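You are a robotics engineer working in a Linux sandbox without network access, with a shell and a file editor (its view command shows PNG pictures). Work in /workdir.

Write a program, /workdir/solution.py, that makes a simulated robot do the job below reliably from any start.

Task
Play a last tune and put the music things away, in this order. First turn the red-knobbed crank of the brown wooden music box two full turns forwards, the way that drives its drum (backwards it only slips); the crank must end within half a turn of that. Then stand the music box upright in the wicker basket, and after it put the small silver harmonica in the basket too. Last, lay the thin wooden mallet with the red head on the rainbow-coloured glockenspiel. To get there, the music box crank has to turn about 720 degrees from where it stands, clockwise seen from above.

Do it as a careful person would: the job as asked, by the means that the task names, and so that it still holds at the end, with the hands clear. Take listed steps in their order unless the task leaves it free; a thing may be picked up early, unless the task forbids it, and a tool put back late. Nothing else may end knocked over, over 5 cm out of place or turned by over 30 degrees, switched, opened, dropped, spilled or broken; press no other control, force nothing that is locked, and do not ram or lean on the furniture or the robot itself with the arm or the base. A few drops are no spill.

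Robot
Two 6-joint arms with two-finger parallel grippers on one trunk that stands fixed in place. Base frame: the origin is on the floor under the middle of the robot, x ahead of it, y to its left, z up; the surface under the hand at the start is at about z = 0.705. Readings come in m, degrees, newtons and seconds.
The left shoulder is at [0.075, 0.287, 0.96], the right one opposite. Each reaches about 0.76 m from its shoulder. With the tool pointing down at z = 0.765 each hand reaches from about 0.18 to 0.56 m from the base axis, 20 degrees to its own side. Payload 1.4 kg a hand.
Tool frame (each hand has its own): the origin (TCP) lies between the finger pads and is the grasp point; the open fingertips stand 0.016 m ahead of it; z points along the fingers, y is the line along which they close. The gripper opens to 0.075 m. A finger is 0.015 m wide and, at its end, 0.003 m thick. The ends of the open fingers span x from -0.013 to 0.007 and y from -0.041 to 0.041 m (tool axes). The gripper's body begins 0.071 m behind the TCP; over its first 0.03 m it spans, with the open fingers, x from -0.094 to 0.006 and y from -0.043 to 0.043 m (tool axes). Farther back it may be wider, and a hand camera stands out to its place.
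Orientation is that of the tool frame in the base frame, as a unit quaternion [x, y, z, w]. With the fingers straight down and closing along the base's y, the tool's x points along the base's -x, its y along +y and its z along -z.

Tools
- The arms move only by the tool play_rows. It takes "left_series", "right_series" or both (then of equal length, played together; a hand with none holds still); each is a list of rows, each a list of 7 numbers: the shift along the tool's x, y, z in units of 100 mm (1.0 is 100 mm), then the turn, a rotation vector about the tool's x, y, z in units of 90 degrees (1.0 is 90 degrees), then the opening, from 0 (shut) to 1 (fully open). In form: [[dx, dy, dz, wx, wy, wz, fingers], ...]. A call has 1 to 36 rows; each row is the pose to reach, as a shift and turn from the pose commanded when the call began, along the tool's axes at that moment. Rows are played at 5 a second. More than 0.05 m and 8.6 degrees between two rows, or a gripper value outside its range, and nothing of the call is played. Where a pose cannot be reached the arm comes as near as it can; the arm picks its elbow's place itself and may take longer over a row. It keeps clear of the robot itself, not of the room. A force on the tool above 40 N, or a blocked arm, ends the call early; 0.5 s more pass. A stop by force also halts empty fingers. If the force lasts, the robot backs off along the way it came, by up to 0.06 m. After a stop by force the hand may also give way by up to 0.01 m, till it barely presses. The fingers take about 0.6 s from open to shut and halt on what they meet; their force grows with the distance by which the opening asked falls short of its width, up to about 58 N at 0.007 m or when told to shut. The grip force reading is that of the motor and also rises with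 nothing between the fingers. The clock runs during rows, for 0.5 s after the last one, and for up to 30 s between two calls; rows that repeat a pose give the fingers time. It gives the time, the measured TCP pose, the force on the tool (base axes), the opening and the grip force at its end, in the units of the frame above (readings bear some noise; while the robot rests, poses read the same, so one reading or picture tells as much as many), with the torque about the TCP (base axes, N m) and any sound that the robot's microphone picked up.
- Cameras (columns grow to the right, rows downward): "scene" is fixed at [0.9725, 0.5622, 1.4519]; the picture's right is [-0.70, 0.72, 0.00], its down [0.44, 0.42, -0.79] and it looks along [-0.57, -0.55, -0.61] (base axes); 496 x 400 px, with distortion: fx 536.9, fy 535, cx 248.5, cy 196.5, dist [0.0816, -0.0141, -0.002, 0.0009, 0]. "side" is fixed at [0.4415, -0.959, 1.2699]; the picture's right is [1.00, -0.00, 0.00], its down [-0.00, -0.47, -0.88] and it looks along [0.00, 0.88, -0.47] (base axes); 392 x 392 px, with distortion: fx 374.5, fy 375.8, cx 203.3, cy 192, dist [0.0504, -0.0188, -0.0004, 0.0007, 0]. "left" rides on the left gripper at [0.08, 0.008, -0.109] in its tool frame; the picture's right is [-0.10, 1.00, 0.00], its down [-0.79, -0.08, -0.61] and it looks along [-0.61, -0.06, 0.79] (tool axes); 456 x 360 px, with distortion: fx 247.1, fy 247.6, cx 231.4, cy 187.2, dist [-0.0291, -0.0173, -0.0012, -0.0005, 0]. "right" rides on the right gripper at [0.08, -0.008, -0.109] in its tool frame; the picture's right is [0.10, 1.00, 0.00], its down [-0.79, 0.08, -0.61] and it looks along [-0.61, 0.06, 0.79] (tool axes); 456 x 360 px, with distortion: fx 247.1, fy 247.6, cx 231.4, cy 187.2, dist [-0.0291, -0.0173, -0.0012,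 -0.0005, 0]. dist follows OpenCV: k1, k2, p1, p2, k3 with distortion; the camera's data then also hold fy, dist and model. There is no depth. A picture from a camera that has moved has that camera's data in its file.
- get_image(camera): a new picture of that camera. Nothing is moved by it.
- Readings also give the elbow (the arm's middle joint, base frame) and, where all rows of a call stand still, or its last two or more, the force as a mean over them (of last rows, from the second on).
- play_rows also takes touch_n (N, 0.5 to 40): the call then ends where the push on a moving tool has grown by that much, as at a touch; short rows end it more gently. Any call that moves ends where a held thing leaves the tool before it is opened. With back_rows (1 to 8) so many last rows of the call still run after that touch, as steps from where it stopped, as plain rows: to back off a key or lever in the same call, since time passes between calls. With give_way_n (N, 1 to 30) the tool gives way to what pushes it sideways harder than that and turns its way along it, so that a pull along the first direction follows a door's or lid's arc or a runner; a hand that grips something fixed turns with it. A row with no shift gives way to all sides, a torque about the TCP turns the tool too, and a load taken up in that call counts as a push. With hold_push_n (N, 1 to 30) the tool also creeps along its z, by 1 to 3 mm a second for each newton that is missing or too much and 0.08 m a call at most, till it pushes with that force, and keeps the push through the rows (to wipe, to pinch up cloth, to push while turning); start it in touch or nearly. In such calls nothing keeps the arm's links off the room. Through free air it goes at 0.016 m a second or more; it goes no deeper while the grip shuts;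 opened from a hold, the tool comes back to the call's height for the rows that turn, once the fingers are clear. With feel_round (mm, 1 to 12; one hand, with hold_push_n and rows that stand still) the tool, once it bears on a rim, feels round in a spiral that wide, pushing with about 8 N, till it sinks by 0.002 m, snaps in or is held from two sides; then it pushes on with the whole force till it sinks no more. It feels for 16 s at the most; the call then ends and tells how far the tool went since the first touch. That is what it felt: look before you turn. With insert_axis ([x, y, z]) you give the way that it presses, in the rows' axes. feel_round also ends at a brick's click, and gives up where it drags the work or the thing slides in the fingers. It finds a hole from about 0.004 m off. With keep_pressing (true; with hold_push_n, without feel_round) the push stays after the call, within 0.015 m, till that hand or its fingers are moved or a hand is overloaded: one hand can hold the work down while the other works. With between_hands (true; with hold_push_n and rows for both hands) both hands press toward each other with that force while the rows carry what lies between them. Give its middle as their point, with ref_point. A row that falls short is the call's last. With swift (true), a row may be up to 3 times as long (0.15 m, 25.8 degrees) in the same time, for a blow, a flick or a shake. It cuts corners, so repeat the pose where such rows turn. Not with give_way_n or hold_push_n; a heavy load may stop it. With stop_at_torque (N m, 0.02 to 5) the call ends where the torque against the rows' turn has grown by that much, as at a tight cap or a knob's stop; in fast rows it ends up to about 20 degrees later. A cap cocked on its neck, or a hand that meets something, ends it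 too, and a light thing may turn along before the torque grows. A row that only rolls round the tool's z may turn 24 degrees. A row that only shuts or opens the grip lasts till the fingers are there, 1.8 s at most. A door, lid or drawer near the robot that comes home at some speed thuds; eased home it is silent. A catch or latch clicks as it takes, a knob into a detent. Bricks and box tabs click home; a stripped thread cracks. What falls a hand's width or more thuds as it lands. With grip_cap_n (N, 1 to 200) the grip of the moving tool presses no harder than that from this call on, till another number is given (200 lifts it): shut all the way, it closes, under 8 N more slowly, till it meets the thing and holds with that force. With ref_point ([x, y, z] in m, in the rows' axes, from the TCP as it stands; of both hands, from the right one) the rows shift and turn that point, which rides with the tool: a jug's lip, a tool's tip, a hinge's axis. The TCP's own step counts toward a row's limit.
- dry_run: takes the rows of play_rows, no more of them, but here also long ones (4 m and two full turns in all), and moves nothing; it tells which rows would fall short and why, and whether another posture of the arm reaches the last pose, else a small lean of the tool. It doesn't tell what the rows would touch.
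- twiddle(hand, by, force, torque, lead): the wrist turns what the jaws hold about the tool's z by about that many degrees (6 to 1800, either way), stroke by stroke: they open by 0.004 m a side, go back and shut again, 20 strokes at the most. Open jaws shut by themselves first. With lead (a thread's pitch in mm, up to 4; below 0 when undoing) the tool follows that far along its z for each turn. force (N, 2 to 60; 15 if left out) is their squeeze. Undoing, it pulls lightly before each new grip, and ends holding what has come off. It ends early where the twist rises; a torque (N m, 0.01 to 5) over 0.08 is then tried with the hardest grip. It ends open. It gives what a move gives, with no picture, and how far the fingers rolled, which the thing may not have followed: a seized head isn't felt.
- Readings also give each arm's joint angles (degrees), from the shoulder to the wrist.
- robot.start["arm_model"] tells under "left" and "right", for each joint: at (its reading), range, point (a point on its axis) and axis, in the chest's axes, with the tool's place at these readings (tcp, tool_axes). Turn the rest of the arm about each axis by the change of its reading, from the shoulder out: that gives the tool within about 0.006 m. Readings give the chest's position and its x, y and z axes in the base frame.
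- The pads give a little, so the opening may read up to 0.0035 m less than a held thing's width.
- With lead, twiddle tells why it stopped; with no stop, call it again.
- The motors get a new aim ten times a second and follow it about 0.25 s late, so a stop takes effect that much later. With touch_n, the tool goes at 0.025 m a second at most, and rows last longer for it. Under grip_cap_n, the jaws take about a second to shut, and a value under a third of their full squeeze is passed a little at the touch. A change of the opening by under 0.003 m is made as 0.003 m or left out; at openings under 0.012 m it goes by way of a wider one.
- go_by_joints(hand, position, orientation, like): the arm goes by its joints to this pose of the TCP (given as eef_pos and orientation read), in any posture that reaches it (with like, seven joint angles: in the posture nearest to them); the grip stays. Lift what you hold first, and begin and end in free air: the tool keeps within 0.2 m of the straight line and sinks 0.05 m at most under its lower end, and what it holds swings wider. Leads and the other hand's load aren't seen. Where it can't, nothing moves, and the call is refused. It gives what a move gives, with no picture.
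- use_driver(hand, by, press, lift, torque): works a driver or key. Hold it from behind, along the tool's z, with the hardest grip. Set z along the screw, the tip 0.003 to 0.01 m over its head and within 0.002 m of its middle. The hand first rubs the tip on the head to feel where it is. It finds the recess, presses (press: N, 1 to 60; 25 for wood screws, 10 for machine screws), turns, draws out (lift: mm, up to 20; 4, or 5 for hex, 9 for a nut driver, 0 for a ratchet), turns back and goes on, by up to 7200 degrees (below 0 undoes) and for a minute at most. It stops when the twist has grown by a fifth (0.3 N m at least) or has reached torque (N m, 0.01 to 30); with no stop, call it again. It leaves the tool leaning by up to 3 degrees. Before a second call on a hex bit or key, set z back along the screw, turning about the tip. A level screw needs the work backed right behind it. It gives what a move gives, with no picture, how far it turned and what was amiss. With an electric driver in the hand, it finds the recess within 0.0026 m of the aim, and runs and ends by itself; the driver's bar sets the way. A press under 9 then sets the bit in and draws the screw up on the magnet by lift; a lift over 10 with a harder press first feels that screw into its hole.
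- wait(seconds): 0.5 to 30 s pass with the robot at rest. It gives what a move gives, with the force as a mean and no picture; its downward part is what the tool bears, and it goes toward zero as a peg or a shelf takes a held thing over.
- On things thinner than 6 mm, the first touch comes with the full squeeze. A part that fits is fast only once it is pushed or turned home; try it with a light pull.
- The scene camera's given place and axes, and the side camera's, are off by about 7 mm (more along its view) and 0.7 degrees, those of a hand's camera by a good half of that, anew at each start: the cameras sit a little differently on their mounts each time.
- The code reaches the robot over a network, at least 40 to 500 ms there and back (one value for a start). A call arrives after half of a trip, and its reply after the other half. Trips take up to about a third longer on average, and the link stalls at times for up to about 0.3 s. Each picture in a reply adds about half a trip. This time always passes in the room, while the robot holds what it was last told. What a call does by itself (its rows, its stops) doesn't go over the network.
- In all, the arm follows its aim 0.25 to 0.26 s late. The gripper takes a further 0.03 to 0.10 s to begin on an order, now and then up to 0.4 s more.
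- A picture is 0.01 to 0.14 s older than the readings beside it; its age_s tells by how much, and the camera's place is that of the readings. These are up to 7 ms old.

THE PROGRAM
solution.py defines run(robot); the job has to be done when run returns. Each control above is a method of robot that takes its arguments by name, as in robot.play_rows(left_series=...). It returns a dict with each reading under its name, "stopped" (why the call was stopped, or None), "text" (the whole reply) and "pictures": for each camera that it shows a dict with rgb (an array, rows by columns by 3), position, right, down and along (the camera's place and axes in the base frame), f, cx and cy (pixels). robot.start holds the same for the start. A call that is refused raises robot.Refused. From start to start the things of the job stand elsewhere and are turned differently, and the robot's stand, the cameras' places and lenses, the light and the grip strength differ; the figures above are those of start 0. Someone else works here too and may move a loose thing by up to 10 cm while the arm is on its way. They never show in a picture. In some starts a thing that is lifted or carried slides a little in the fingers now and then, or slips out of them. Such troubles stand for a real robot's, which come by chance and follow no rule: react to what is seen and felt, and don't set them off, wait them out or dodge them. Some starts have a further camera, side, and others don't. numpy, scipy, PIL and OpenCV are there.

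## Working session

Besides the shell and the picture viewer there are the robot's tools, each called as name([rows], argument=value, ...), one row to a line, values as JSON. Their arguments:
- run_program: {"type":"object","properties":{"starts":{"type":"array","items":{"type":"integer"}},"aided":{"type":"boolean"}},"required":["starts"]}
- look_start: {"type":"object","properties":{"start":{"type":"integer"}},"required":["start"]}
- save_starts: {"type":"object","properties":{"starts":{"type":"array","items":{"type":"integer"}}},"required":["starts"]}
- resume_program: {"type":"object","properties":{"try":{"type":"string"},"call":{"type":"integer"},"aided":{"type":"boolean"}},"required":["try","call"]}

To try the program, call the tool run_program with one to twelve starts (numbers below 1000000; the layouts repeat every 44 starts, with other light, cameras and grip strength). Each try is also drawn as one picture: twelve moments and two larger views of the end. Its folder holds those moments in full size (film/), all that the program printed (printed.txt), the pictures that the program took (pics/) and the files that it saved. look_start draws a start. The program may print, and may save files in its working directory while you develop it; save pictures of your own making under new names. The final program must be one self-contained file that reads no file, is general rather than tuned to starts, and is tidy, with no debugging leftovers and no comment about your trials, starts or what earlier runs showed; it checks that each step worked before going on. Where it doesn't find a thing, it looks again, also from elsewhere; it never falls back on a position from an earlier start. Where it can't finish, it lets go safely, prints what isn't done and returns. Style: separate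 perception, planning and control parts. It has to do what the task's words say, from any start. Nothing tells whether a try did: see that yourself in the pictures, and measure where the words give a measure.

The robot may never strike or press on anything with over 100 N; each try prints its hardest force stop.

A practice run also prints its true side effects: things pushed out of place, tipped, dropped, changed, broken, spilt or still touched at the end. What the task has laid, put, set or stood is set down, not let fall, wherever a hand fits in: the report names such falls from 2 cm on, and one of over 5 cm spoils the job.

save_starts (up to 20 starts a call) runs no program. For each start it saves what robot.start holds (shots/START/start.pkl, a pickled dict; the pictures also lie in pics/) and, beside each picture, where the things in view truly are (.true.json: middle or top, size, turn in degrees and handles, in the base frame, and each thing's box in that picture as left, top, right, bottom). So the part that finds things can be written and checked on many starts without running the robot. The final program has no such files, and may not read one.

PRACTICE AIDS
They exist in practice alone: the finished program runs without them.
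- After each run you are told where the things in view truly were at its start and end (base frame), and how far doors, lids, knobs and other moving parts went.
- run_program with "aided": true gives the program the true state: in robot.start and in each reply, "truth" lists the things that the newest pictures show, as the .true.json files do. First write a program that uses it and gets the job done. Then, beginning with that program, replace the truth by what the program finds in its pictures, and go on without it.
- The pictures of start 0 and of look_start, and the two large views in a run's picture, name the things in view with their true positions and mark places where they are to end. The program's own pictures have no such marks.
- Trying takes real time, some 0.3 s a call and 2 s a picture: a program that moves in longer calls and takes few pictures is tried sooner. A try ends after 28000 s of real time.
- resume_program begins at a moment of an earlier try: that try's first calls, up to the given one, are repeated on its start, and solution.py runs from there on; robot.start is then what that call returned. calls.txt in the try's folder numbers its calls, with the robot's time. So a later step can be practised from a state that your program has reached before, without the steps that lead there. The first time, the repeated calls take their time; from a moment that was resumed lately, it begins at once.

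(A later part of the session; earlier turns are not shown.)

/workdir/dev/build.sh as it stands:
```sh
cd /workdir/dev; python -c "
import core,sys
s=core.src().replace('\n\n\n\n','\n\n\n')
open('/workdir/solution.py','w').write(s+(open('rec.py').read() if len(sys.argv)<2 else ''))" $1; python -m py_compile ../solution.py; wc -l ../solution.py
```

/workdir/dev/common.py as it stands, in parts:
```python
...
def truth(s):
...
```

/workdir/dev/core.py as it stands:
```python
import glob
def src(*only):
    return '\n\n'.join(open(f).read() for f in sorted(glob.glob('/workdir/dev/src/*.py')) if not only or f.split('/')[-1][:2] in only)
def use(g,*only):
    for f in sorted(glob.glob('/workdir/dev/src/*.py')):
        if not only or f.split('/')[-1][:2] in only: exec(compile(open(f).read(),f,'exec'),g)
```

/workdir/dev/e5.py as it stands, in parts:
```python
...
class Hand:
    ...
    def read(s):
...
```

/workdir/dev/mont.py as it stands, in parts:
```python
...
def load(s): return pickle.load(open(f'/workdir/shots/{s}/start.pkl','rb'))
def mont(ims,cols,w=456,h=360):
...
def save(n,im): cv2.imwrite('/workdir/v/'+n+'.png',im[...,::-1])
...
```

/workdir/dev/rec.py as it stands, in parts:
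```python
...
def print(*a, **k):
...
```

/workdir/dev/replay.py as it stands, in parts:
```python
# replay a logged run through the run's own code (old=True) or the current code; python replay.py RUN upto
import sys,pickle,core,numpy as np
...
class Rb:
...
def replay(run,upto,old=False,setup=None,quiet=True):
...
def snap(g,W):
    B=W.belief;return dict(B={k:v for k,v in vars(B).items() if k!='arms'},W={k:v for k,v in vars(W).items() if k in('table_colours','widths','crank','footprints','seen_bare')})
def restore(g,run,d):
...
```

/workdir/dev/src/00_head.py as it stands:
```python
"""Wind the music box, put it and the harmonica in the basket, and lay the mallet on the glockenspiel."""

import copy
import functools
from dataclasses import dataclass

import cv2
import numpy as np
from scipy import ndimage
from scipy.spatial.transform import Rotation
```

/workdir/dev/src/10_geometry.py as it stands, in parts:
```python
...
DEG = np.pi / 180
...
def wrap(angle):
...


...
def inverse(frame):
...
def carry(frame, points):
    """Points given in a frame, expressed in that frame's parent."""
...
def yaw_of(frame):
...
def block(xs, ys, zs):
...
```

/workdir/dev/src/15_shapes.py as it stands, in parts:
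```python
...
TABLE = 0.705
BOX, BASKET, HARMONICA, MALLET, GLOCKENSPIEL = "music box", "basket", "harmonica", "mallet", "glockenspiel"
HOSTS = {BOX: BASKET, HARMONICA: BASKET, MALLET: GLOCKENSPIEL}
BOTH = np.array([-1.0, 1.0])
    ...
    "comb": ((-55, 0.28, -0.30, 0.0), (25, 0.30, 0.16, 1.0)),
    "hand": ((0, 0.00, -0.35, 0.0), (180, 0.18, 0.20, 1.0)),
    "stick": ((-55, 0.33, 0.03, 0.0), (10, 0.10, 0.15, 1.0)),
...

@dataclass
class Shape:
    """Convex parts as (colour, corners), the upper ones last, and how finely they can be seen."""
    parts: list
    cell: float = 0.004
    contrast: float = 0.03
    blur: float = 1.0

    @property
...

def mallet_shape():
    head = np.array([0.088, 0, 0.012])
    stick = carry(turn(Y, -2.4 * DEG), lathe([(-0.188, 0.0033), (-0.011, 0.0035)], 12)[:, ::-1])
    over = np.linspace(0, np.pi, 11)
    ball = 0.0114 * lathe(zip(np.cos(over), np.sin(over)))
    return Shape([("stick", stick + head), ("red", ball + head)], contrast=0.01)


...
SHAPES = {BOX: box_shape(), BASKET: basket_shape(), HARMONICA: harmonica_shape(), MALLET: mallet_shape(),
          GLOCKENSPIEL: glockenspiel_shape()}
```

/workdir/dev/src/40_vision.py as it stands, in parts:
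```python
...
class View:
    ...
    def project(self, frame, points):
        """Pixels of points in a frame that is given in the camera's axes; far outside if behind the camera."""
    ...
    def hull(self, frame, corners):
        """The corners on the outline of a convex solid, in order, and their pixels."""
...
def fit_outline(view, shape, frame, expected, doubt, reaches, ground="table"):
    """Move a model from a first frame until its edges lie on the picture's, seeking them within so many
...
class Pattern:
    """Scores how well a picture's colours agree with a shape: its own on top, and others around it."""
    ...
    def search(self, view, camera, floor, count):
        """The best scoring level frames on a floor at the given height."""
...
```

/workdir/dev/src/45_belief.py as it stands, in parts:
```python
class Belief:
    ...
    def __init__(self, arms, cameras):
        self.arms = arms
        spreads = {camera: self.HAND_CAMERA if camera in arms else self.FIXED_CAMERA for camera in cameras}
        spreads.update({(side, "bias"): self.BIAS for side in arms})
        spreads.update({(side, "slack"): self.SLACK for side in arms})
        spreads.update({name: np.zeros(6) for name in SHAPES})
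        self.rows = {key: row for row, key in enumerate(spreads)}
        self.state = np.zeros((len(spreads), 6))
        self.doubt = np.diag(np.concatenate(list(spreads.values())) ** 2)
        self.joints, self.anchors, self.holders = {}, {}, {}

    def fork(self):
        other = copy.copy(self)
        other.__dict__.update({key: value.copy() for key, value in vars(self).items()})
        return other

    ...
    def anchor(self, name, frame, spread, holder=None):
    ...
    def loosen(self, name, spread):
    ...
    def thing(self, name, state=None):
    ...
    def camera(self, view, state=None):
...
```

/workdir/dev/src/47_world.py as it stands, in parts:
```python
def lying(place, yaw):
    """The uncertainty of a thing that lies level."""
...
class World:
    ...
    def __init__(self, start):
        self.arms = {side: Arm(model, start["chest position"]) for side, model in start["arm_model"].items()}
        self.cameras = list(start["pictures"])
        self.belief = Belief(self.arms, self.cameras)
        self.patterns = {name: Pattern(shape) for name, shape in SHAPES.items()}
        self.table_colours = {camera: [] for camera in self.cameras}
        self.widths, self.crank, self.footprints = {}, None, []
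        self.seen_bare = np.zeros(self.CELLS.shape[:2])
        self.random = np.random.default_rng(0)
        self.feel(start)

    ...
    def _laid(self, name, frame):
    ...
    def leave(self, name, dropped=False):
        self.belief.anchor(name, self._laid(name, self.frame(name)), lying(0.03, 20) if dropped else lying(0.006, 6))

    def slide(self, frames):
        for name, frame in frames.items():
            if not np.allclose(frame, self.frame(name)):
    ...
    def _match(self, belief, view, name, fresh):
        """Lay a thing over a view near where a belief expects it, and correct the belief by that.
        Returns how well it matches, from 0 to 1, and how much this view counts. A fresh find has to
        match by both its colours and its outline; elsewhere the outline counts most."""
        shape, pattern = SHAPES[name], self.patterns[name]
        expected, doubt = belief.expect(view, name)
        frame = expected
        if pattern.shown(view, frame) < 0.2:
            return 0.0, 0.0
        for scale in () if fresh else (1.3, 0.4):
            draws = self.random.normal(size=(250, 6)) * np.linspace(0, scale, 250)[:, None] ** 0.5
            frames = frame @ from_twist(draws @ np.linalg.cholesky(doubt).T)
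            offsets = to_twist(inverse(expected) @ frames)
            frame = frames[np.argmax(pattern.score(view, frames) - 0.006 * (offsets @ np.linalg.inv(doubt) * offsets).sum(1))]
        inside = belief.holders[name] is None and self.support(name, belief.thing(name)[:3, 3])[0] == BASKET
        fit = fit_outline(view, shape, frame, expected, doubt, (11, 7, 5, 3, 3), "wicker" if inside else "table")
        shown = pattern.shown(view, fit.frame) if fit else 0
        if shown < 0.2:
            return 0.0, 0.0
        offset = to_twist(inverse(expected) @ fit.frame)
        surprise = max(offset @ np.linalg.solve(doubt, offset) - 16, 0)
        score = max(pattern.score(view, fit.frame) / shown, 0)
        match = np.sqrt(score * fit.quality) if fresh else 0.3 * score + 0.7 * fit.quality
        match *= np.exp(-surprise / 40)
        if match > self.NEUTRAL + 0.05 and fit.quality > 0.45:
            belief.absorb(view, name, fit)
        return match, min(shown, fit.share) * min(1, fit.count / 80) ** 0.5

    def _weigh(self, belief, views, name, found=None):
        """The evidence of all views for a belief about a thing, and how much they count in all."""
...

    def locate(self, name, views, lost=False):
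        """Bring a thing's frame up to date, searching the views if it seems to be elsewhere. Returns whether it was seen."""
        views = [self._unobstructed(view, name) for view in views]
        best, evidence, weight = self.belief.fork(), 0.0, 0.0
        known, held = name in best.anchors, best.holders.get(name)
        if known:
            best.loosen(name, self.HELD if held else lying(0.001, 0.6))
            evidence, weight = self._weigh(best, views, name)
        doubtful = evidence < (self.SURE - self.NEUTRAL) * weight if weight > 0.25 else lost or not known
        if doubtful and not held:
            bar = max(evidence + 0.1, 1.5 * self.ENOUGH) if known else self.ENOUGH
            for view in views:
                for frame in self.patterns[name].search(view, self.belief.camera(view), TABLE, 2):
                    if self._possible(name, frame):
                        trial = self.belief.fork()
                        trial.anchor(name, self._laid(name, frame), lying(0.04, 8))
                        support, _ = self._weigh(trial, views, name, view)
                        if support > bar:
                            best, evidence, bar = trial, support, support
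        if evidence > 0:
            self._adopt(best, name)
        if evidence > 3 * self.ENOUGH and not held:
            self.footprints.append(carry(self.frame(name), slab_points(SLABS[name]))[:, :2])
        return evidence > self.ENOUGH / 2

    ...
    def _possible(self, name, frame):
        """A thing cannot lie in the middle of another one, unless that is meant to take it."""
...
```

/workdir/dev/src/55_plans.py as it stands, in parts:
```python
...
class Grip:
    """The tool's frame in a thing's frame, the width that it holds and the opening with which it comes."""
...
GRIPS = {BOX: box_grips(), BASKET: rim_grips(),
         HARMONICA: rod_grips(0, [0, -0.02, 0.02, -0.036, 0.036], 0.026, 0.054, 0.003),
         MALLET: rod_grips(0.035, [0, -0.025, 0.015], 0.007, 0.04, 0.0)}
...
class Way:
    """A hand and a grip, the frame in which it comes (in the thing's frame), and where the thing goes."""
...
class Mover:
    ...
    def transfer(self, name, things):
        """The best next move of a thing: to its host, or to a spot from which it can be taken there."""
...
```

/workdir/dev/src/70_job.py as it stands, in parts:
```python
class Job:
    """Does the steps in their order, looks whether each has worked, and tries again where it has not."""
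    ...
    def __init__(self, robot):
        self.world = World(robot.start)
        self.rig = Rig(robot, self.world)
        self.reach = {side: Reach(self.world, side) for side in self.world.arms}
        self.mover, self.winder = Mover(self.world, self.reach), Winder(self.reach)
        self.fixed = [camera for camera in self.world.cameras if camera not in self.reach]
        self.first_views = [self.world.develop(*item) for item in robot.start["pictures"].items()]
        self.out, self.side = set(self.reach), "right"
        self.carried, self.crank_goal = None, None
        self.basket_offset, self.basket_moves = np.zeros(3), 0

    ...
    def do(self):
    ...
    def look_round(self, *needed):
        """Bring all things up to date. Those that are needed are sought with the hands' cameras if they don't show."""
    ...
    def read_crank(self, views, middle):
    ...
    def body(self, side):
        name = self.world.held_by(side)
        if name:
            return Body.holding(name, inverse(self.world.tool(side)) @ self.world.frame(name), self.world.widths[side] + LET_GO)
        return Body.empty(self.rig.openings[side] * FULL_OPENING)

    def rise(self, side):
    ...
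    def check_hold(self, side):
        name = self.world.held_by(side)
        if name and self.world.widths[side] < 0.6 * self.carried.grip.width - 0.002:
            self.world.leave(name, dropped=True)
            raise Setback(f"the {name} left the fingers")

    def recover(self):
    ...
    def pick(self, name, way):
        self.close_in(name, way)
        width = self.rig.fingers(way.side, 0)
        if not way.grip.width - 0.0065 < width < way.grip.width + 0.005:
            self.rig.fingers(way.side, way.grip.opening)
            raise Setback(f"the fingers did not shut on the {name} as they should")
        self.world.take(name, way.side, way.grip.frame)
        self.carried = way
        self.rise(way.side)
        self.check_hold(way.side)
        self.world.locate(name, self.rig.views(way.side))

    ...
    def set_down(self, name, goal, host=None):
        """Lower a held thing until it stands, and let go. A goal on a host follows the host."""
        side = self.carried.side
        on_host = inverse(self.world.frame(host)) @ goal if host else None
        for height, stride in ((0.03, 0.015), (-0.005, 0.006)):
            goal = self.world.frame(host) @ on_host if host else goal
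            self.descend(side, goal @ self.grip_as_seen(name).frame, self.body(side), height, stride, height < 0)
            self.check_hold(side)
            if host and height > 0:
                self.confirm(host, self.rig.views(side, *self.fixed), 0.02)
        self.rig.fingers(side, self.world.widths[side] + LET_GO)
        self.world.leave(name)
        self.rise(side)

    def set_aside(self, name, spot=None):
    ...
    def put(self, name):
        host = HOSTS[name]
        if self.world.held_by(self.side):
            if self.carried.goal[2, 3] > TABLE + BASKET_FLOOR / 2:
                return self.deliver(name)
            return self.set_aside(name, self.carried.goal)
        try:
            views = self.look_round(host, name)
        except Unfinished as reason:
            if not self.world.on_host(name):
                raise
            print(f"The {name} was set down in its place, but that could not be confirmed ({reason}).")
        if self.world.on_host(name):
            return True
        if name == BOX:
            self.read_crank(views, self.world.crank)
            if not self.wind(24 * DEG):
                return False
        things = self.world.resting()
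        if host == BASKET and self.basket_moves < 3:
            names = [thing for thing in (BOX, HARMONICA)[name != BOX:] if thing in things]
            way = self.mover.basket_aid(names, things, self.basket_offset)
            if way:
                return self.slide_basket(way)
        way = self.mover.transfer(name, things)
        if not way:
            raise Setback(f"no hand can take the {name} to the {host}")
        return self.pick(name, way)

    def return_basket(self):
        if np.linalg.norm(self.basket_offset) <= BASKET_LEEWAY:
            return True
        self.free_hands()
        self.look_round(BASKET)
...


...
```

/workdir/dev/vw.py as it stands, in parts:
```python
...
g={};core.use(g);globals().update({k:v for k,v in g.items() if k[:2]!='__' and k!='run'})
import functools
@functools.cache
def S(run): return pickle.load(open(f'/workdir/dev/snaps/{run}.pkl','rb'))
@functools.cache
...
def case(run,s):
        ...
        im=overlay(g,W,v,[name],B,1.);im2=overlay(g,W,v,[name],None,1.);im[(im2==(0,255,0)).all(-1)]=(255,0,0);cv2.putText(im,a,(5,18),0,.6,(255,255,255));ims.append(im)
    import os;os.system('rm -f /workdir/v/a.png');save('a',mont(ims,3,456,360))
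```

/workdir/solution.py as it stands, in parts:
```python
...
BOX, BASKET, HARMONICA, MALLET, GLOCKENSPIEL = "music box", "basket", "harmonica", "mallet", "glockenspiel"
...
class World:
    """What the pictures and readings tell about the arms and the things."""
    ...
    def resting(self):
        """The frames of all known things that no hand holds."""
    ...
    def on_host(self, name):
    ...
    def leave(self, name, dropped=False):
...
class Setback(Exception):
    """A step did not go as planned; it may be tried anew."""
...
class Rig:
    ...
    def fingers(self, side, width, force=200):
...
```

```bash
cd /workdir/dev; python - <<'E'
from vw import *
for run in ('015_start34','015_start36','015_start38'):
    print(run,[(s['call'],s['views'][0][0][:2]) for s in S(run) if s['name']==HARMONICA and s['call']>100][:16])
    st,L=pickle.load(open(f'../runs/{run}/log.pkl','rb'))
    print([t for k,a,o in L[-30:] if isinstance(o,dict) for t in o.get('truth',[]) if t['name']=='harmonica'][-1:])
E
cat > cr.py <<'E'
# python cr.py RUN:call:cam ... : enlarged crops around the true harmonica
from vw import *
import os,cv2
ims=[]
for a in sys.argv[1:]:
    run,c,cam=a.split(':');s=[s for s in S(run) if s['call']==int(c) and s['name']==HARMONICA][0];W,vs=case(run,s);v=[v for v in vs if v.camera==cam][0]
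    p=np.array(s['truth']['harmonica']['centre']);e=inverse(W.belief.camera(v));u=v.project(e,[p])[0];r=int(v.focus[0]*.08/carry(e,[p])[0,2])
    im=cv2.getRectSubPix(np.clip(v.rgb*(110/v.rgb.mean()),0,255).astype(np.uint8),(2*r,2*r),tuple(map(float,u)));im=cv2.resize(im,(240,240),interpolation=cv2.INTER_CUBIC);cv2.putText(im,a[9:],(5,15),0,.5,(255,255,255));ims.append(im)
os.system('rm -f /workdir/v/a.png');save('a',mont(ims,5,240,240))
E
python cr.py 015_start34:124:left 015_start34:124:side 015_start34:124:scene 015_start34:128:left 015_start36:105:left 015_start36:105:scene 015_start36:105:side 015_start36:109:right 015_start38:109:left 015_start38:113:left
```

```text
015_start34 [(106, 'sc'), (109, 'sc'), (111, 'le'), (113, 'le'), (115, 'le'), (124, 'sc'), (128, 'le'), (132, 'le'), (136, 'le'), (140, 'le'), (144, 'le'), (149, 'ri'), (153, 'ri'), (157, 'ri'), (161, 'ri'), (164, 'sc')]
[{'name': 'harmonica', 'centre': [0.316, 0.278, 0.719], 'size': [0.102, 0.028, 0.021], 'yaw': -96.0, 'tilt': 90, 'foot_top_z': [0.705, 0.733]}]
015_start36 [(105, 'sc'), (110, 'ri'), (115, 'le'), (117, 'le'), (119, 'le'), (124, 'ri'), (129, 'le'), (133, 'le'), (137, 'le'), (141, 'le'), (146, 'ri'), (150, 'ri'), (153, 'sc'), (156, 'le'), (158, 'le'), (163, 'ri')]
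[{'name': 'harmonica', 'centre': [0.4, -0.13, 0.719], 'size': [0.102, 0.028, 0.021], 'yaw': 19.0, 'tilt': 90, 'foot_top_z': [0.705, 0.733]}]
015_start38 [(102, 'sc'), (109, 'sc'), (113, 'le'), (117, 'le'), (121, 'le'), (125, 'le'), (129, 'le'), (134, 'ri'), (138, 'ri'), (142, 'ri'), (146, 'ri'), (149, 'sc'), (173, 'sc'), (176, 'sc'), (190, 'sc'), (201, 'sc')]
[{'name': 'harmonica', 'centre': [0.741, 0.31, 0.727], 'size': [0.102, 0.028, 0.021], 'yaw': 121.0, 'tilt': 90, 'foot_top_z': [0.713, 0.741]}]Traceback (most recent call last):
  File "/workdir/dev/cr.py", line 6, in <module>
    run,c,cam=a.split(':');s=[s for s in S(run) if s['call']==int(c) and s['name']==HARMONICA][0];W,vs=case(run,s);v=[v for v in vs if v.camera==cam][0]
                             ~~~~~~~~~~~~~~~~~~~~~~~~~~~~~~~~~~~~~~~~~~~~~~~~~~~~~~~~~~~~~~~~~^^^
IndexError: list index out of range
```

View /workdir/v/a.png

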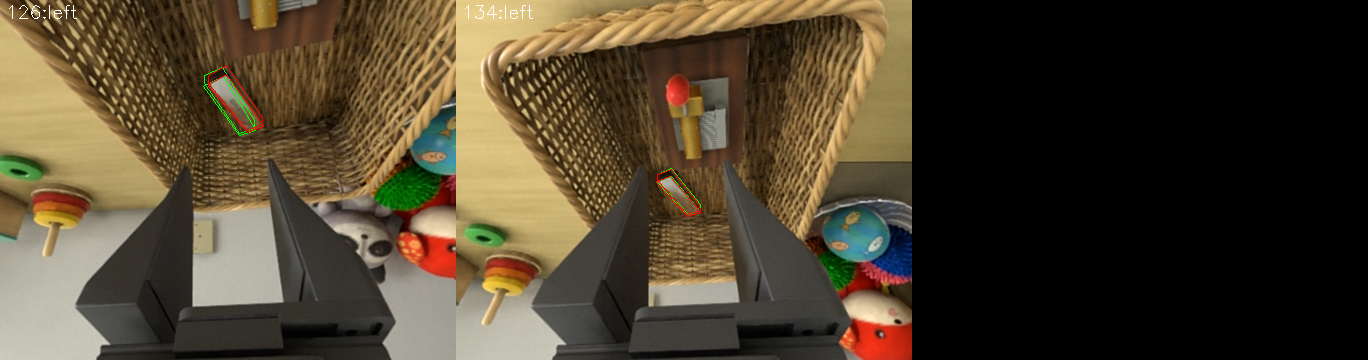

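```bash
cd /workdir/dev; rm -f ../v/a.png; python cr.py 015_start34:124:left 015_start34:124:side 015_start34:124:scene 015_start34:128:left 015_start34:132:left 015_start36:105:left 015_start36:105:scene 015_start36:105:side 015_start36:110:right 015_start36:115:left 015_start36:117:left 015_start36:119:left 015_start38:109:left 015_start38:113:left 015_start38:121:left; grep -E "harmo" ../runs/015_start36/trace.txt | awk '$1>100 && $1<135' | cut -c1-130
```

```text
105 locate harmo UNSEEN (0.390 -0.113 0.705 -162) sc 0.37/0.7 si 0.49/0.8 le 0.37/1.0 +18 true (0.400 -0.130 19) 
110 locate harmo UNSEEN (0.390 -0.113 0.705 -162) ri 0.41/0.9 sc 0.37/0.7 si 0.48/0.8 +18 true (0.400 -0.130 19) 
115 locate harmo ok (0.390 -0.113 0.705 -162) le 0.00/0.0 sc 0.38/0.7 si 0.50/0.8 +18 true (0.400 -0.130 19) 
115 transfer harmonica left g[9] cost 1.3 (0.610 0.179 0.715 -153) 
117 locate harmo UNSEEN (0.390 -0.113 0.705 -162) le 0.27/1.0 +2 true (0.400 -0.130 19) 
119 locate harmo UNSEEN (0.390 -0.113 0.705 -162) le 0.26/1.0 sc 0.37/0.7 si 0.43/0.8 +18 true (0.400 -0.130 19) 
124 locate harmo UNSEEN (0.390 -0.113 0.705 -162) ri 0.38/0.9 sc 0.37/0.7 si 0.49/0.8 +18 true (0.400 -0.130 19) 
129 locate harmo UNSEEN (0.390 -0.113 0.705 -162) le 0.00/0.0 sc 0.33/0.7 si 0.44/0.8 +18 true (0.400 -0.130 19) 
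133 locate harmo UNSEEN (0.390 -0.113 0.705 -162) le 0.00/0.0 sc 0.38/0.7 si 0.00/0.0 +18 true (0.400 -0.130 19) 
```

View /workdir/v/a.png

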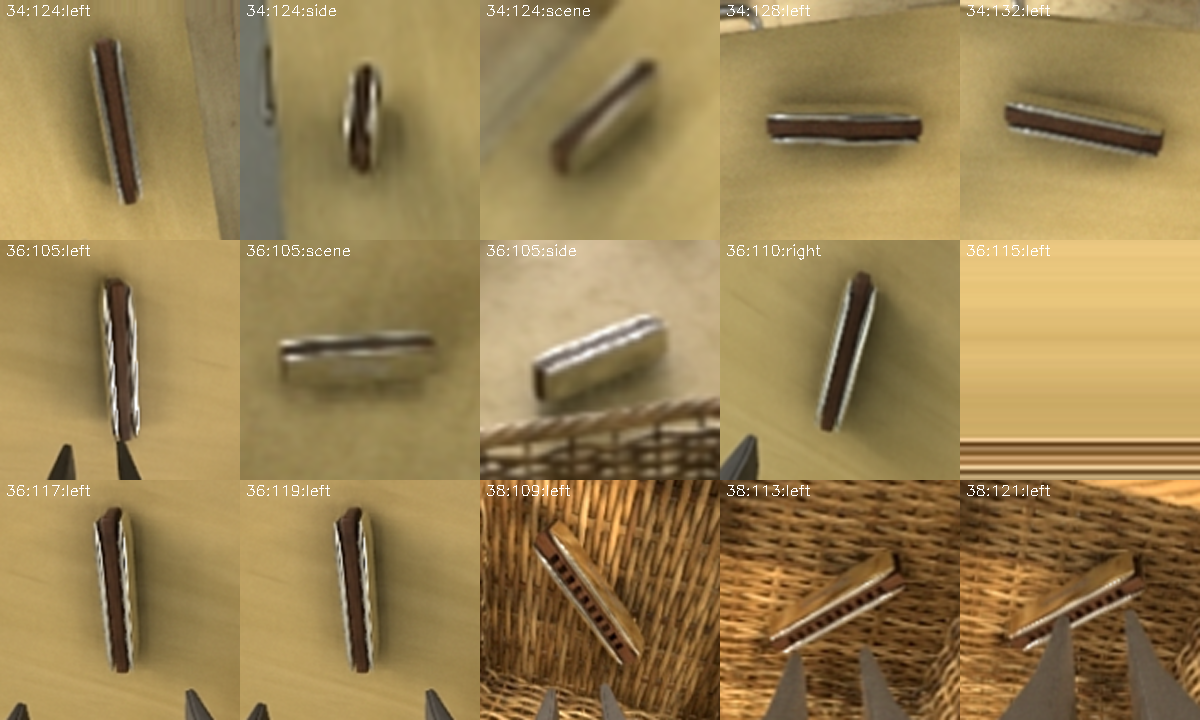

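```bash
cd /workdir/dev; python - <<'E'
p='src/15_shapes.py';s=open(p).read()
s=s.replace('''@dataclass
class Shape:
    """Convex parts as (colour, corners), the upper ones last, and how finely they can be seen."""
    parts: list
    cell: float = 0.004
    contrast: float = 0.03
    blur: float = 1.0
''','''@dataclass(eq=False)
class Shape:
    """Convex parts as (colour, corners), the upper ones last, how finely they can be seen, and the colour
    that borders them if it is not that of the ground."""
    parts: list
    cell: float = 0.004
    contrast: float = 0.03
    blur: float = 1.0
    border: str = None
''')
s=s.replace('''def mallet_shape():''','''def upended_harmonica_shape():
    """On its edge it shows its dark comb, between covers that mirror the ground."""
    return Shape([("pearwood", block(0.0505 * BOTH, 0.0058 * BOTH, (0.0265, 0.0275)))], blur=1.4, border="steel")


def mallet_shape():''')
s=s.replace('''    "hand": ((0''','''    "pearwood": ((-42, 0.45, -0.30, 0.0), (20, 0.36, 0.19, 1.0)),
    "hand": ((0''')
s+='UPENDED = {HARMONICA: upended_harmonica_shape()}\n'
open(p,'w').write(s)

p='src/45_belief.py';s=open(p).read()
s=s.replace("self.joints, self.anchors, self.holders = {}, {}, {}","self.joints, self.anchors, self.holders, self.shapes = {}, {}, {}, dict(SHAPES)")
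s=s.replace('''    def fork(self):
        other = copy.copy(self)
        other.__dict__.update({key: value.copy() for key, value in vars(self).items()})
''','''    def fork(self, shapes=()):
        other = copy.copy(self)
        other.__dict__.update({key: value.copy() for key, value in vars(self).items()})
        other.shapes.update(shapes)
''')
open(p,'w').write(s)

p='src/47_world.py';s=open(p).read()
s=s.replace("self.patterns = {name: Pattern(shape) for name, shape in SHAPES.items()}","self.patterns = {shape: Pattern(shape) for shape in (*SHAPES.values(), *UPENDED.values())}\n        self.looks = {name: [shape] for name, shape in SHAPES.items()}")
s=s.replace('''lying(0.03, 20) if dropped else lying(0.006, 6))
''','''lying(0.03, 20) if dropped else lying(0.006, 6))
        if dropped and name in UPENDED:
            self.looks[name] = [SHAPES[name], UPENDED[name]]
''')
s=s.replace("shape, pattern = SHAPES[name], self.patterns[name]","shape, pattern = belief.shapes[name], self.patterns[belief.shapes[name]]")
s=s.replace('''        fit = fit_outline(view, shape, frame, expected, doubt, (11, 7, 5, 3, 3), "wicker" if inside else "table")''','''        ground = shape.border or ("wicker" if inside else "table")
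        fit = fit_outline(view, shape, frame, expected, doubt, (11, 7, 5, 3, 3), ground)''')
a=s.index("        best, evidence, weight = self.belief.fork(), 0.0, 0.0");b=s.index("        if evidence > 0:\n")
s=s[:a]+'''        known, held = name in self.belief.anchors, self.belief.holders.get(name)
        best, evidence, weight = self._track(name, views) if known else (None, 0.0, 0.0)
        doubtful = evidence < (self.SURE - self.NEUTRAL) * weight if weight > 0.25 else lost or not known
        if doubtful and not held:
            bar = max(evidence + 0.1, 1.5 * self.ENOUGH) if known else self.ENOUGH
            for trial, support in self._search(name, views):
                if support > bar:
                    best, evidence, bar = trial, support, support
'''+s[b:]
s=s.replace('''    def locate(self, name, views, lost=False):''','''    def _track(self, name, views):
        """The best belief about a thing near its known place, with its evidence and the views' weight."""
        trials = [self.belief.fork({name: shape}) for shape in self.looks[name]]
        for trial in trials:
            trial.loosen(name, self.HELD if trial.holders[name] else lying(0.001, 0.6))
        return max([(trial, *self._weigh(trial, views, name)) for trial in trials], key=lambda result: result[1])

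    def _search(self, name, views):
        """Beliefs about a thing wherever a view seems to show it, each with its evidence."""
        for view, shape in itertools.product(views, self.looks[name]):
            for frame in self.patterns[shape].search(view, self.belief.camera(view), TABLE, 2):
                if self._possible(name, frame):
                    trial = self.belief.fork({name: shape})
                    trial.anchor(name, self._laid(name, frame), lying(0.04, 8))
                    yield trial, self._weigh(trial, views, name, view)[0]

    def locate(self, name, views, lost=False):''')
open(p,'w').write(s)
p='src/00_head.py';s=open(p).read();s=s.replace("import functools\n","import functools\nimport itertools\n");open(p,'w').write(s)
p='replay.py';s=open(p).read()
s=s.replace("B={k:v for k,v in vars(B).items() if k!='arms'}","B={k:v for k,v in vars(B).items() if k not in('arms','shapes')}");open(p,'w').write(s)
E
cat > e1.py <<'E'
from vw import *
import os,cv2
ims=[]
for a in sys.argv[1:]:
    run,c=a.split(':');run='015_start'+run;s=[s for s in S(run) if s['call']==int(c) and s['name']==HARMONICA][0];W,vs=case(run,s)
    W.looks[HARMONICA]=[SHAPES[HARMONICA],UPENDED[HARMONICA]];M=[];w0=W._weigh
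    def w(b,v,n,f=None): o=w0(b,v,n,f);M.append((round(o[0],2),'EF'[b.shapes[n] is SHAPES[n]],'ST'[f is None],*b.thing(n)[:2,3].round(2)));return o
    W._weigh=w;ok=W.locate(HARMONICA,vs);F=W.frame(HARMONICA);t=s['truth']['harmonica']
    print(a,ok,((F[:2,3]-t['centre'][:2])*1000).round(),round(wrap(2*(yaw_of(F)-t['yaw']*DEG))/2/DEG),*['%.2f%s%s(%.2f %.2f)'%m for m in sorted(M)[::-1][:4]])
    v=[v for v in vs if v.camera in W.arms][0];e=inverse(W.belief.camera(v));p=np.array(t['centre']);u=v.project(e,[p])[0];r=int(v.focus[0]*.08/carry(e,[p])[0,2])
    im=cv2.resize(cv2.getRectSubPix(np.clip(v.rgb*(110/v.rgb.mean()),0,255).astype(np.uint8),(2*r,2*r),tuple(map(float,u))),(240,240),interpolation=cv2.INTER_CUBIC)
    for _,c in W.belief.shapes[HARMONICA].parts: cv2.polylines(im,[((v.hull(e@F,c)[1]-u)*120/r+119.5).round().astype(np.int32)],True,(0,255,0))
    cv2.putText(im,a,(5,15),0,.5,(255,255,255));ims.append(im)
os.system('rm -f /workdir/v/a.png');save('a',mont(ims,5,240,240))
E
rm -f ../v/a.png; python e1.py 34:124 34:128 34:132 34:115 36:105 36:110 36:119 38:109 38:113 38:121
```

```text
34:124 True [3. 4.] 0 0.64ET(0.32 0.28) -0.16FT(0.36 0.30)
34:128 True [3. 3.] -1 0.77ET(0.32 0.28) -0.30FT(0.36 0.30)
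34:132 True [3. 5.] 0 0.76ET(0.32 0.28) -0.17FT(0.36 0.30)
34:115 True [3. 4.] 0 0.21FT(0.36 0.30) -0.03FS(0.25 0.37) -0.20ET(0.36 0.30) -0.26ES(0.38 0.23)
36:105 True [-0. -1.] -1 0.34ET(0.40 -0.13) 0.18ES(0.40 -0.13) 0.18ES(0.40 -0.13) 0.06FS(0.82 0.56)
36:110 True [-8.  0.] -1 0.26ET(0.39 -0.13) 0.17ES(0.39 -0.13) 0.16ES(0.39 -0.13) 0.12FS(0.40 -0.15)
36:119 True [-2. -2.] -1 0.25ES(0.40 -0.13) 0.16ES(0.40 -0.13) 0.11ET(0.40 -0.13) 0.08ES(0.87 0.47)
38:109 True [ 7. -7.] -1 0.21ES(0.64 0.33) 0.03ES(0.99 0.45) 0.02ES(0.90 -0.11) 0.00ES(0.88 -0.14)
38:113 False [-18.  -2.] -32 0.03ET(0.61 0.33) 0.03ES(0.88 -0.17) -0.03FS(0.45 0.72) -0.04FS(0.80 0.70)
38:121 False [-18.  -2.] -32 0.08ES(0.98 0.45) 0.06ES(0.98 0.44) 0.05ES(0.80 0.53) 0.03FS(0.78 0.68)
```

View /workdir/v/a.png

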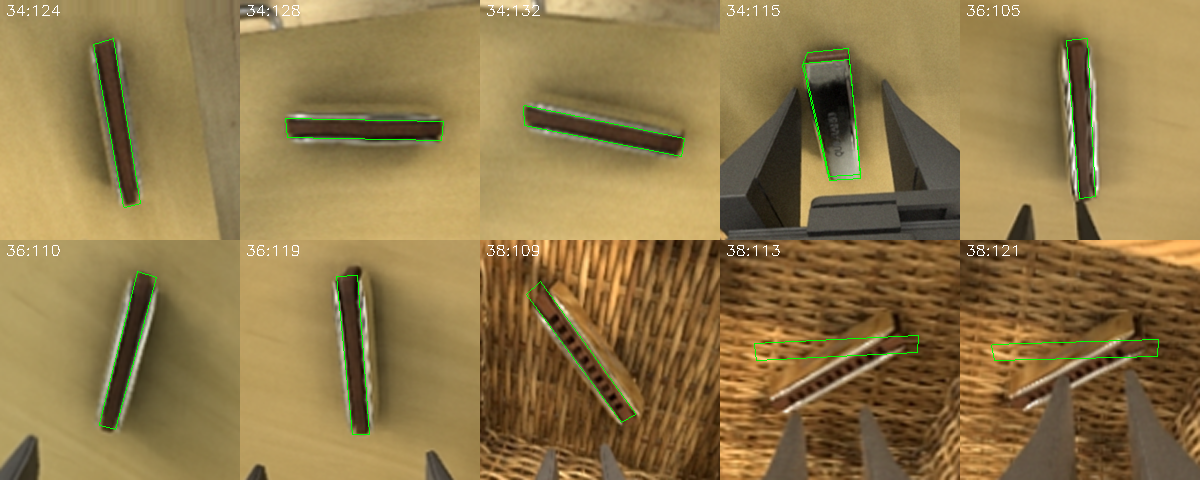

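```bash
cd /workdir/dev; python - <<'E'
p='src/55_plans.py';s=open(p).read()
s=s.replace("0.026, 0.054, 0.003)","0.0245, 0.054, 0.003)");open(p,'w').write(s)
p='src/70_job.py';s=open(p).read()
s=s.replace("self.carried, self.crank_goal = None, None","self.carried, self.crank_goal, self.fallen = None, None, set()")
s=s.replace('''            self.world.leave(name, dropped=True)
            raise Setback(f"the {name} left''','''            self.world.leave(name, dropped=True)
            self.fallen.add(name)
            raise Setback(f"the {name} left''')
s=s.replace('''            self.rig.fingers(way.side, way.grip.opening)
            raise Setback(f"the fingers did not''','''            self.rig.fingers(way.side, way.grip.opening)
            self.world.leave(name, dropped=True)
            raise Setback(f"the fingers did not''')
s=s.replace('''        self.world.leave(name)
        self.rise(side)''','''        self.world.leave(name)
        self.fallen.discard(name)
        self.rise(side)''')
a=s.index("        try:\n            views = self.look_round(host, name)");b=s.index("        if name == BOX:\n            self.read_crank(views")
s=s[:a]+'''        try:
            views = self.look_round(host, name)
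        except Unfinished as reason:
            if not self.world.on_host(name):
                raise
            print(f"The {name} went to its place, but that could not be confirmed ({reason}).")
            return True
        if self.world.on_host(name):
            return name not in self.fallen or self.put_anew(name, views)
'''+s[b:]
s=s.replace('''    def return_basket(self):''','''    def put_anew(self, name, views):
        """Take up a thing that has fallen into its place, if that is easy, so as to set it down properly."""
        self.fallen.remove(name)
        if name == BOX:
            self.world.read_crank(views, self.world.crank)
        way = self.mover.transfer(name, self.world.resting())
        return self.pick(name, way) if way and way.cost < 7 else True

    def return_basket(self):''')
open(p,'w').write(s)
E
cat > mkres.py <<'E'
# python mkres.py RUN N : solution.py that goes on from the state after call N of RUN (for resume_program)
from replay import *
import base64,zlib,os
run,n=sys.argv[1],int(sys.argv[2]);g,J=replay(run,n,old=len(sys.argv)>3);W=J.world;c=J.carried
st={k:v for k,v in Rb(run,0).start.items() if k not in('pictures','truth')};st['pictures']={}
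d=snap(g,W);d['W']['seen_bare']=W.seen_bare.astype(np.float16)
d.update(start=st,cams=W.cameras,J={k:getattr(J,k) for k in('out','side','crank_goal','basket_offset','basket_moves','fallen','fixed') if hasattr(J,k)},R={k:getattr(J.rig,k) for k in('aims','leads','openings')},
  way=c and (c.side,c.grip.frame,c.grip.width,c.grip.opening,c.approach,c.goal),looks=[k for k,v in getattr(W,'looks',{}).items() if len(v)>1])
print({k:g['_f'](W.frame(k)) for k in W.belief.anchors},d['J'],W.belief.holders)
os.system('bash build.sh')
open('/workdir/solution.py','a').write('''
import base64, zlib
_D = pickle.loads(zlib.decompress(base64.b64decode(%r)))
def _run(R):
    R.start = dict(_D['start'], pictures=dict.fromkeys(_D['cams']))
    dv = World.develop; World.develop = lambda *a: None; J = Job(R); World.develop = dv
    vars(J.world.belief).update(_D['B']); vars(J.world).update(_D['W']); J.world.seen_bare = J.world.seen_bare.astype(float)
    vars(J).update(_D['J']); vars(J.rig).update(_D['R']); w = _D['way']
    if w: J.carried = Way(0, w[0], Grip(*w[1:4]), *w[4:])
    for k in _D['looks']: J.world.looks[k].append(UPENDED[k])
    lo = World.locate; World.locate = lambda s, n, v, **k: v is not J.first_views and lo(s, n, v, **k)
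    J.do()
'''%base64.b64encode(zlib.compress(pickle.dumps(d))))
E
grep -n "left the tool" ../runs/015_start3[468]/trace.txt | cut -c1-60; sed -n 117,120p ../runs/015_start34/calls.txt | cut -c1-150; python mkres.py 015_start34 119
```

```text
../runs/015_start34/trace.txt:155:119 PRINT Trying again: th
../runs/015_start36/trace.txt:140:100 PRINT Trying again: th
../runs/015_start38/trace.txt:140:104 PRINT Trying again: th
117 233.6 s play_rows
118 235.1 s play_rows
119 237.4 s play_rows
120 238.9 s play_rows
1926 ../solution.py
{'basket': '(0.599 0.336 0.705 -106)', 'glockenspiel': '(0.605 -0.236 0.707 -90)', 'music box': '(0.612 0.405 0.713 164)', 'harmonica': '(0.361 0.296 0.705 75)', 'mallet': '(0.459 -0.325 0.704 -59)'} {'out': {'left'}, 'side': 'left', 'crank_goal': np.float64(-12.519775633548528), 'basket_offset': array([-0.07312074,  0.02429154,  0.        ]), 'basket_moves': 1, 'fallen': {'harmonica'}, 'fixed': ['scene', 'side']} {'basket': None, 'glockenspiel': None, 'music box': None, 'harmonica': None, 'mallet': None}
```

resume_program(try="015_start34", call=119, aided=true)

```text
start 34: the program ran to its end; ended at 369 s after 85 calls; force stops 0; side effects: none; picture: runs/016_start34/film.png
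truly, at the start (base frame, m): music box crank middle [0.432, -0.028, 0.812], turned to -0.0 degrees (shut 0.0, open 360.0); music box middle [0.482, 0.005, 0.744], turned -158.0 degrees; basket top [0.667, 0.305, 0.713], turned 73.0 degrees; harmonica middle [0.355, 0.292, 0.715], turned -105.0 degrees; wicker basket middle [0.667, 0.305, 0.77], turned 73.0 degrees; glockenspiel mallet middle [0.454, -0.327, 0.713], turned -59.0 degrees; toy glockenspiel middle [0.599, -0.24, 0.718], turned -90.0 degrees; music box drum middle [0.493, -0.003, 0.769], turned to 0.0 degrees (shut 0.0, open 360.0)
truly, at the end (base frame, m): music box crank middle [0.622, 0.386, 0.82], turned to 718.5 degrees (shut 0.0, open 360.0); music box middle [0.682, 0.384, 0.752], turned 167.0 degrees; basket top [0.671, 0.311, 0.713], turned 76.0 degrees; harmonica middle [0.69, 0.246, 0.727], turned 77.0 degrees; wicker basket middle [0.671, 0.311, 0.77], turned 76.0 degrees; glockenspiel mallet middle [0.601, -0.224, 0.738], turned -88.0 degrees; toy glockenspiel middle [0.599, -0.24, 0.718], turned -90.0 degrees
truly, parts that move: music box crank turns from 0 (shut) to 360 (open) degrees: -0 at the start, -0 to 718.7 on the way, 718.5 at the end; music box drum turns from 0 (shut) to 360 (open) degrees: 0 at the start, 0 to 39.9 on the way, 39.9 at the end; left birch drawer slides from 0 (shut) to 304 (open) mm: 0 at the start, 0 to 0 on the way, 0 at the end; middle birch drawer slides from 0 (shut) to 304 (open) mm: 0 at the start, 0 to 0 on the way, 0 at the end; top grey drawer slides from 0 (shut) to 296 (open) mm: 0 at the start, 0 to 0 on the way, 0 at the end; right birch drawer slides from 0 (shut) to 304 (open) mm: 0 at the start, 0 to 0 on the way, 0 at the end; shape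 sorter lid turns from 0 (shut) to 115 (open) degrees: -0 at the start, -0 to -0 on the way, -0 at the end
```

```bash
cd /workdir; grep -E "harmo|fingers|PRINT" runs/016_start34/trace.txt | cut -c1-130 | head -16; cd dev; python mkres.py 015_start38 104 | cut -c1-200
```

```text
  4 locate harmo ok (0.319 0.282 0.705 84) sc 0.00/0.0 si 0.33/0.5 le 0.39/1.0 +3 true (0.316 0.278 -96) 
  7 locate harmo ok (0.319 0.283 0.705 84) sc 0.35/0.6 si 0.47/0.5 le 0.43/1.0 +3 true (0.316 0.278 -96) 
  7 transfer harmonica left g[6] cost 0.7 (0.614 0.268 0.713 -106) 
  9 locate harmo ok (0.319 0.282 0.705 84) le 0.44/1.0 +1 true (0.316 0.278 -96) 
 11 locate harmo ok (0.319 0.282 0.705 84) le 0.29/1.0 +1 true (0.316 0.278 -96) 
 13 locate harmo ok (0.319 0.281 0.705 84) le 0.14/1.0 +1 true (0.316 0.278 -96) 
 15 fingers left ask 0.0000 got 0.0203 
 17 locate harmo ok (0.317 0.282 0.867 84) le 0.28/0.5 +1 true (0.314 0.278 -97) 
 21 locate harmo ok (0.613 0.269 0.871 -106) sc 0.00/0.0 si 0.00/0.0 le 0.36/0.5 +3 true (0.607 0.266 74) 
 28 fingers left ask 0.0363 got 0.0363 
 32 locate harmo ok (0.612 0.268 0.713 -105) sc 0.66/0.3 si 0.00/0.0 le 0.41/1.0 +3 true (0.609 0.264 74) 
 35 locate harmo ok (0.612 0.268 0.713 -105) sc 0.56/0.3 si 0.00/0.0 le 0.44/1.0 +3 true (0.609 0.264 74) 
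 46 fingers left ask 0.0000 got 0.0108 
 52 fingers left ask 0.0560 got 0.0557 
 56 locate harmo ok (0.692 0.250 0.713 -103) sc 0.70/0.3 si 0.00/0.0 le 0.33/1.0 +3 true (0.690 0.246 77) 
 59 locate harmo ok (0.693 0.251 0.713 -103) sc 0.70/0.3 si 0.00/0.0 le 0.30/1.0 +3 true (0.690 0.246 77) 
1926 ../solution.py
{'basket': '(0.597 0.275 0.706 76)', 'glockenspiel': '(0.609 -0.344 0.706 -90)', 'music box': '(0.571 0.203 0.713 166)', 'harmonica': '(0.612 0.333 0.713 91)', 'mallet': '(0.414 -0.436 0.704 9)'} {'ou
```

resume_program(try="015_start38", call=104, aided=true)

```text
start 38: the program ran to its end; ended at 359 s after 91 calls; force stops 0; side effects: none; picture: runs/017_start38/film.png
truly, at the start (base frame, m): music box crank middle [0.411, -0.014, 0.812], turned to -0.0 degrees (shut 0.0, open 360.0); music box middle [0.466, -0.037, 0.744], turned 147.0 degrees; basket top [0.693, 0.257, 0.713], turned -104.0 degrees; harmonica middle [0.335, 0.083, 0.715], turned -106.0 degrees; wicker basket middle [0.693, 0.257, 0.77], turned -104.0 degrees; glockenspiel mallet middle [0.413, -0.432, 0.713], turned 9.0 degrees; toy glockenspiel middle [0.606, -0.34, 0.718], turned -90.0 degrees; music box drum middle [0.466, -0.05, 0.769], turned to 0.0 degrees (shut 0.0, open 360.0)
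truly, at the end (base frame, m): music box crank middle [0.609, 0.18, 0.82], turned to 710.9 degrees (shut 0.0, open 360.0); music box middle [0.669, 0.18, 0.752], turned 165.0 degrees; basket top [0.697, 0.252, 0.713], turned -105.0 degrees; harmonica middle [0.707, 0.304, 0.727], turned 90.0 degrees; wicker basket middle [0.697, 0.252, 0.77], turned -105.0 degrees; glockenspiel mallet middle [0.605, -0.358, 0.738], turned 90.0 degrees; toy glockenspiel middle [0.606, -0.34, 0.718], turned -90.0 degrees
truly, parts that move: music box crank turns from 0 (shut) to 360 (open) degrees: -0 at the start, -0 to 711.2 on the way, 710.9 at the end; music box drum turns from 0 (shut) to 360 (open) degrees: 0 at the start, 0 to 39.5 on the way, 39.5 at the end; left birch drawer slides from 0 (shut) to 304 (open) mm: 0 at the start, 0 to 0 on the way, 0 at the end; middle birch drawer slides from 0 (shut) to 304 (open) mm: 0 at the start, 0 to 0 on the way, 0 at the end; top grey drawer slides from 0 (shut) to 296 (open) mm: 0 at the start, 0 to 0 on the way, 0 at the end; shape sorter lid turns from 0 (shut) to 115 (open) degrees: -0 at the start, -0 to -0 on the way, -0 at the end
```

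```bash
cd /workdir; for s in $(seq 0 59); do ls shots/$s/pics | grep -q side || echo -n "noside$s "; done; cd dev; bash build.sh
```

```text
1926 ../solution.py
```

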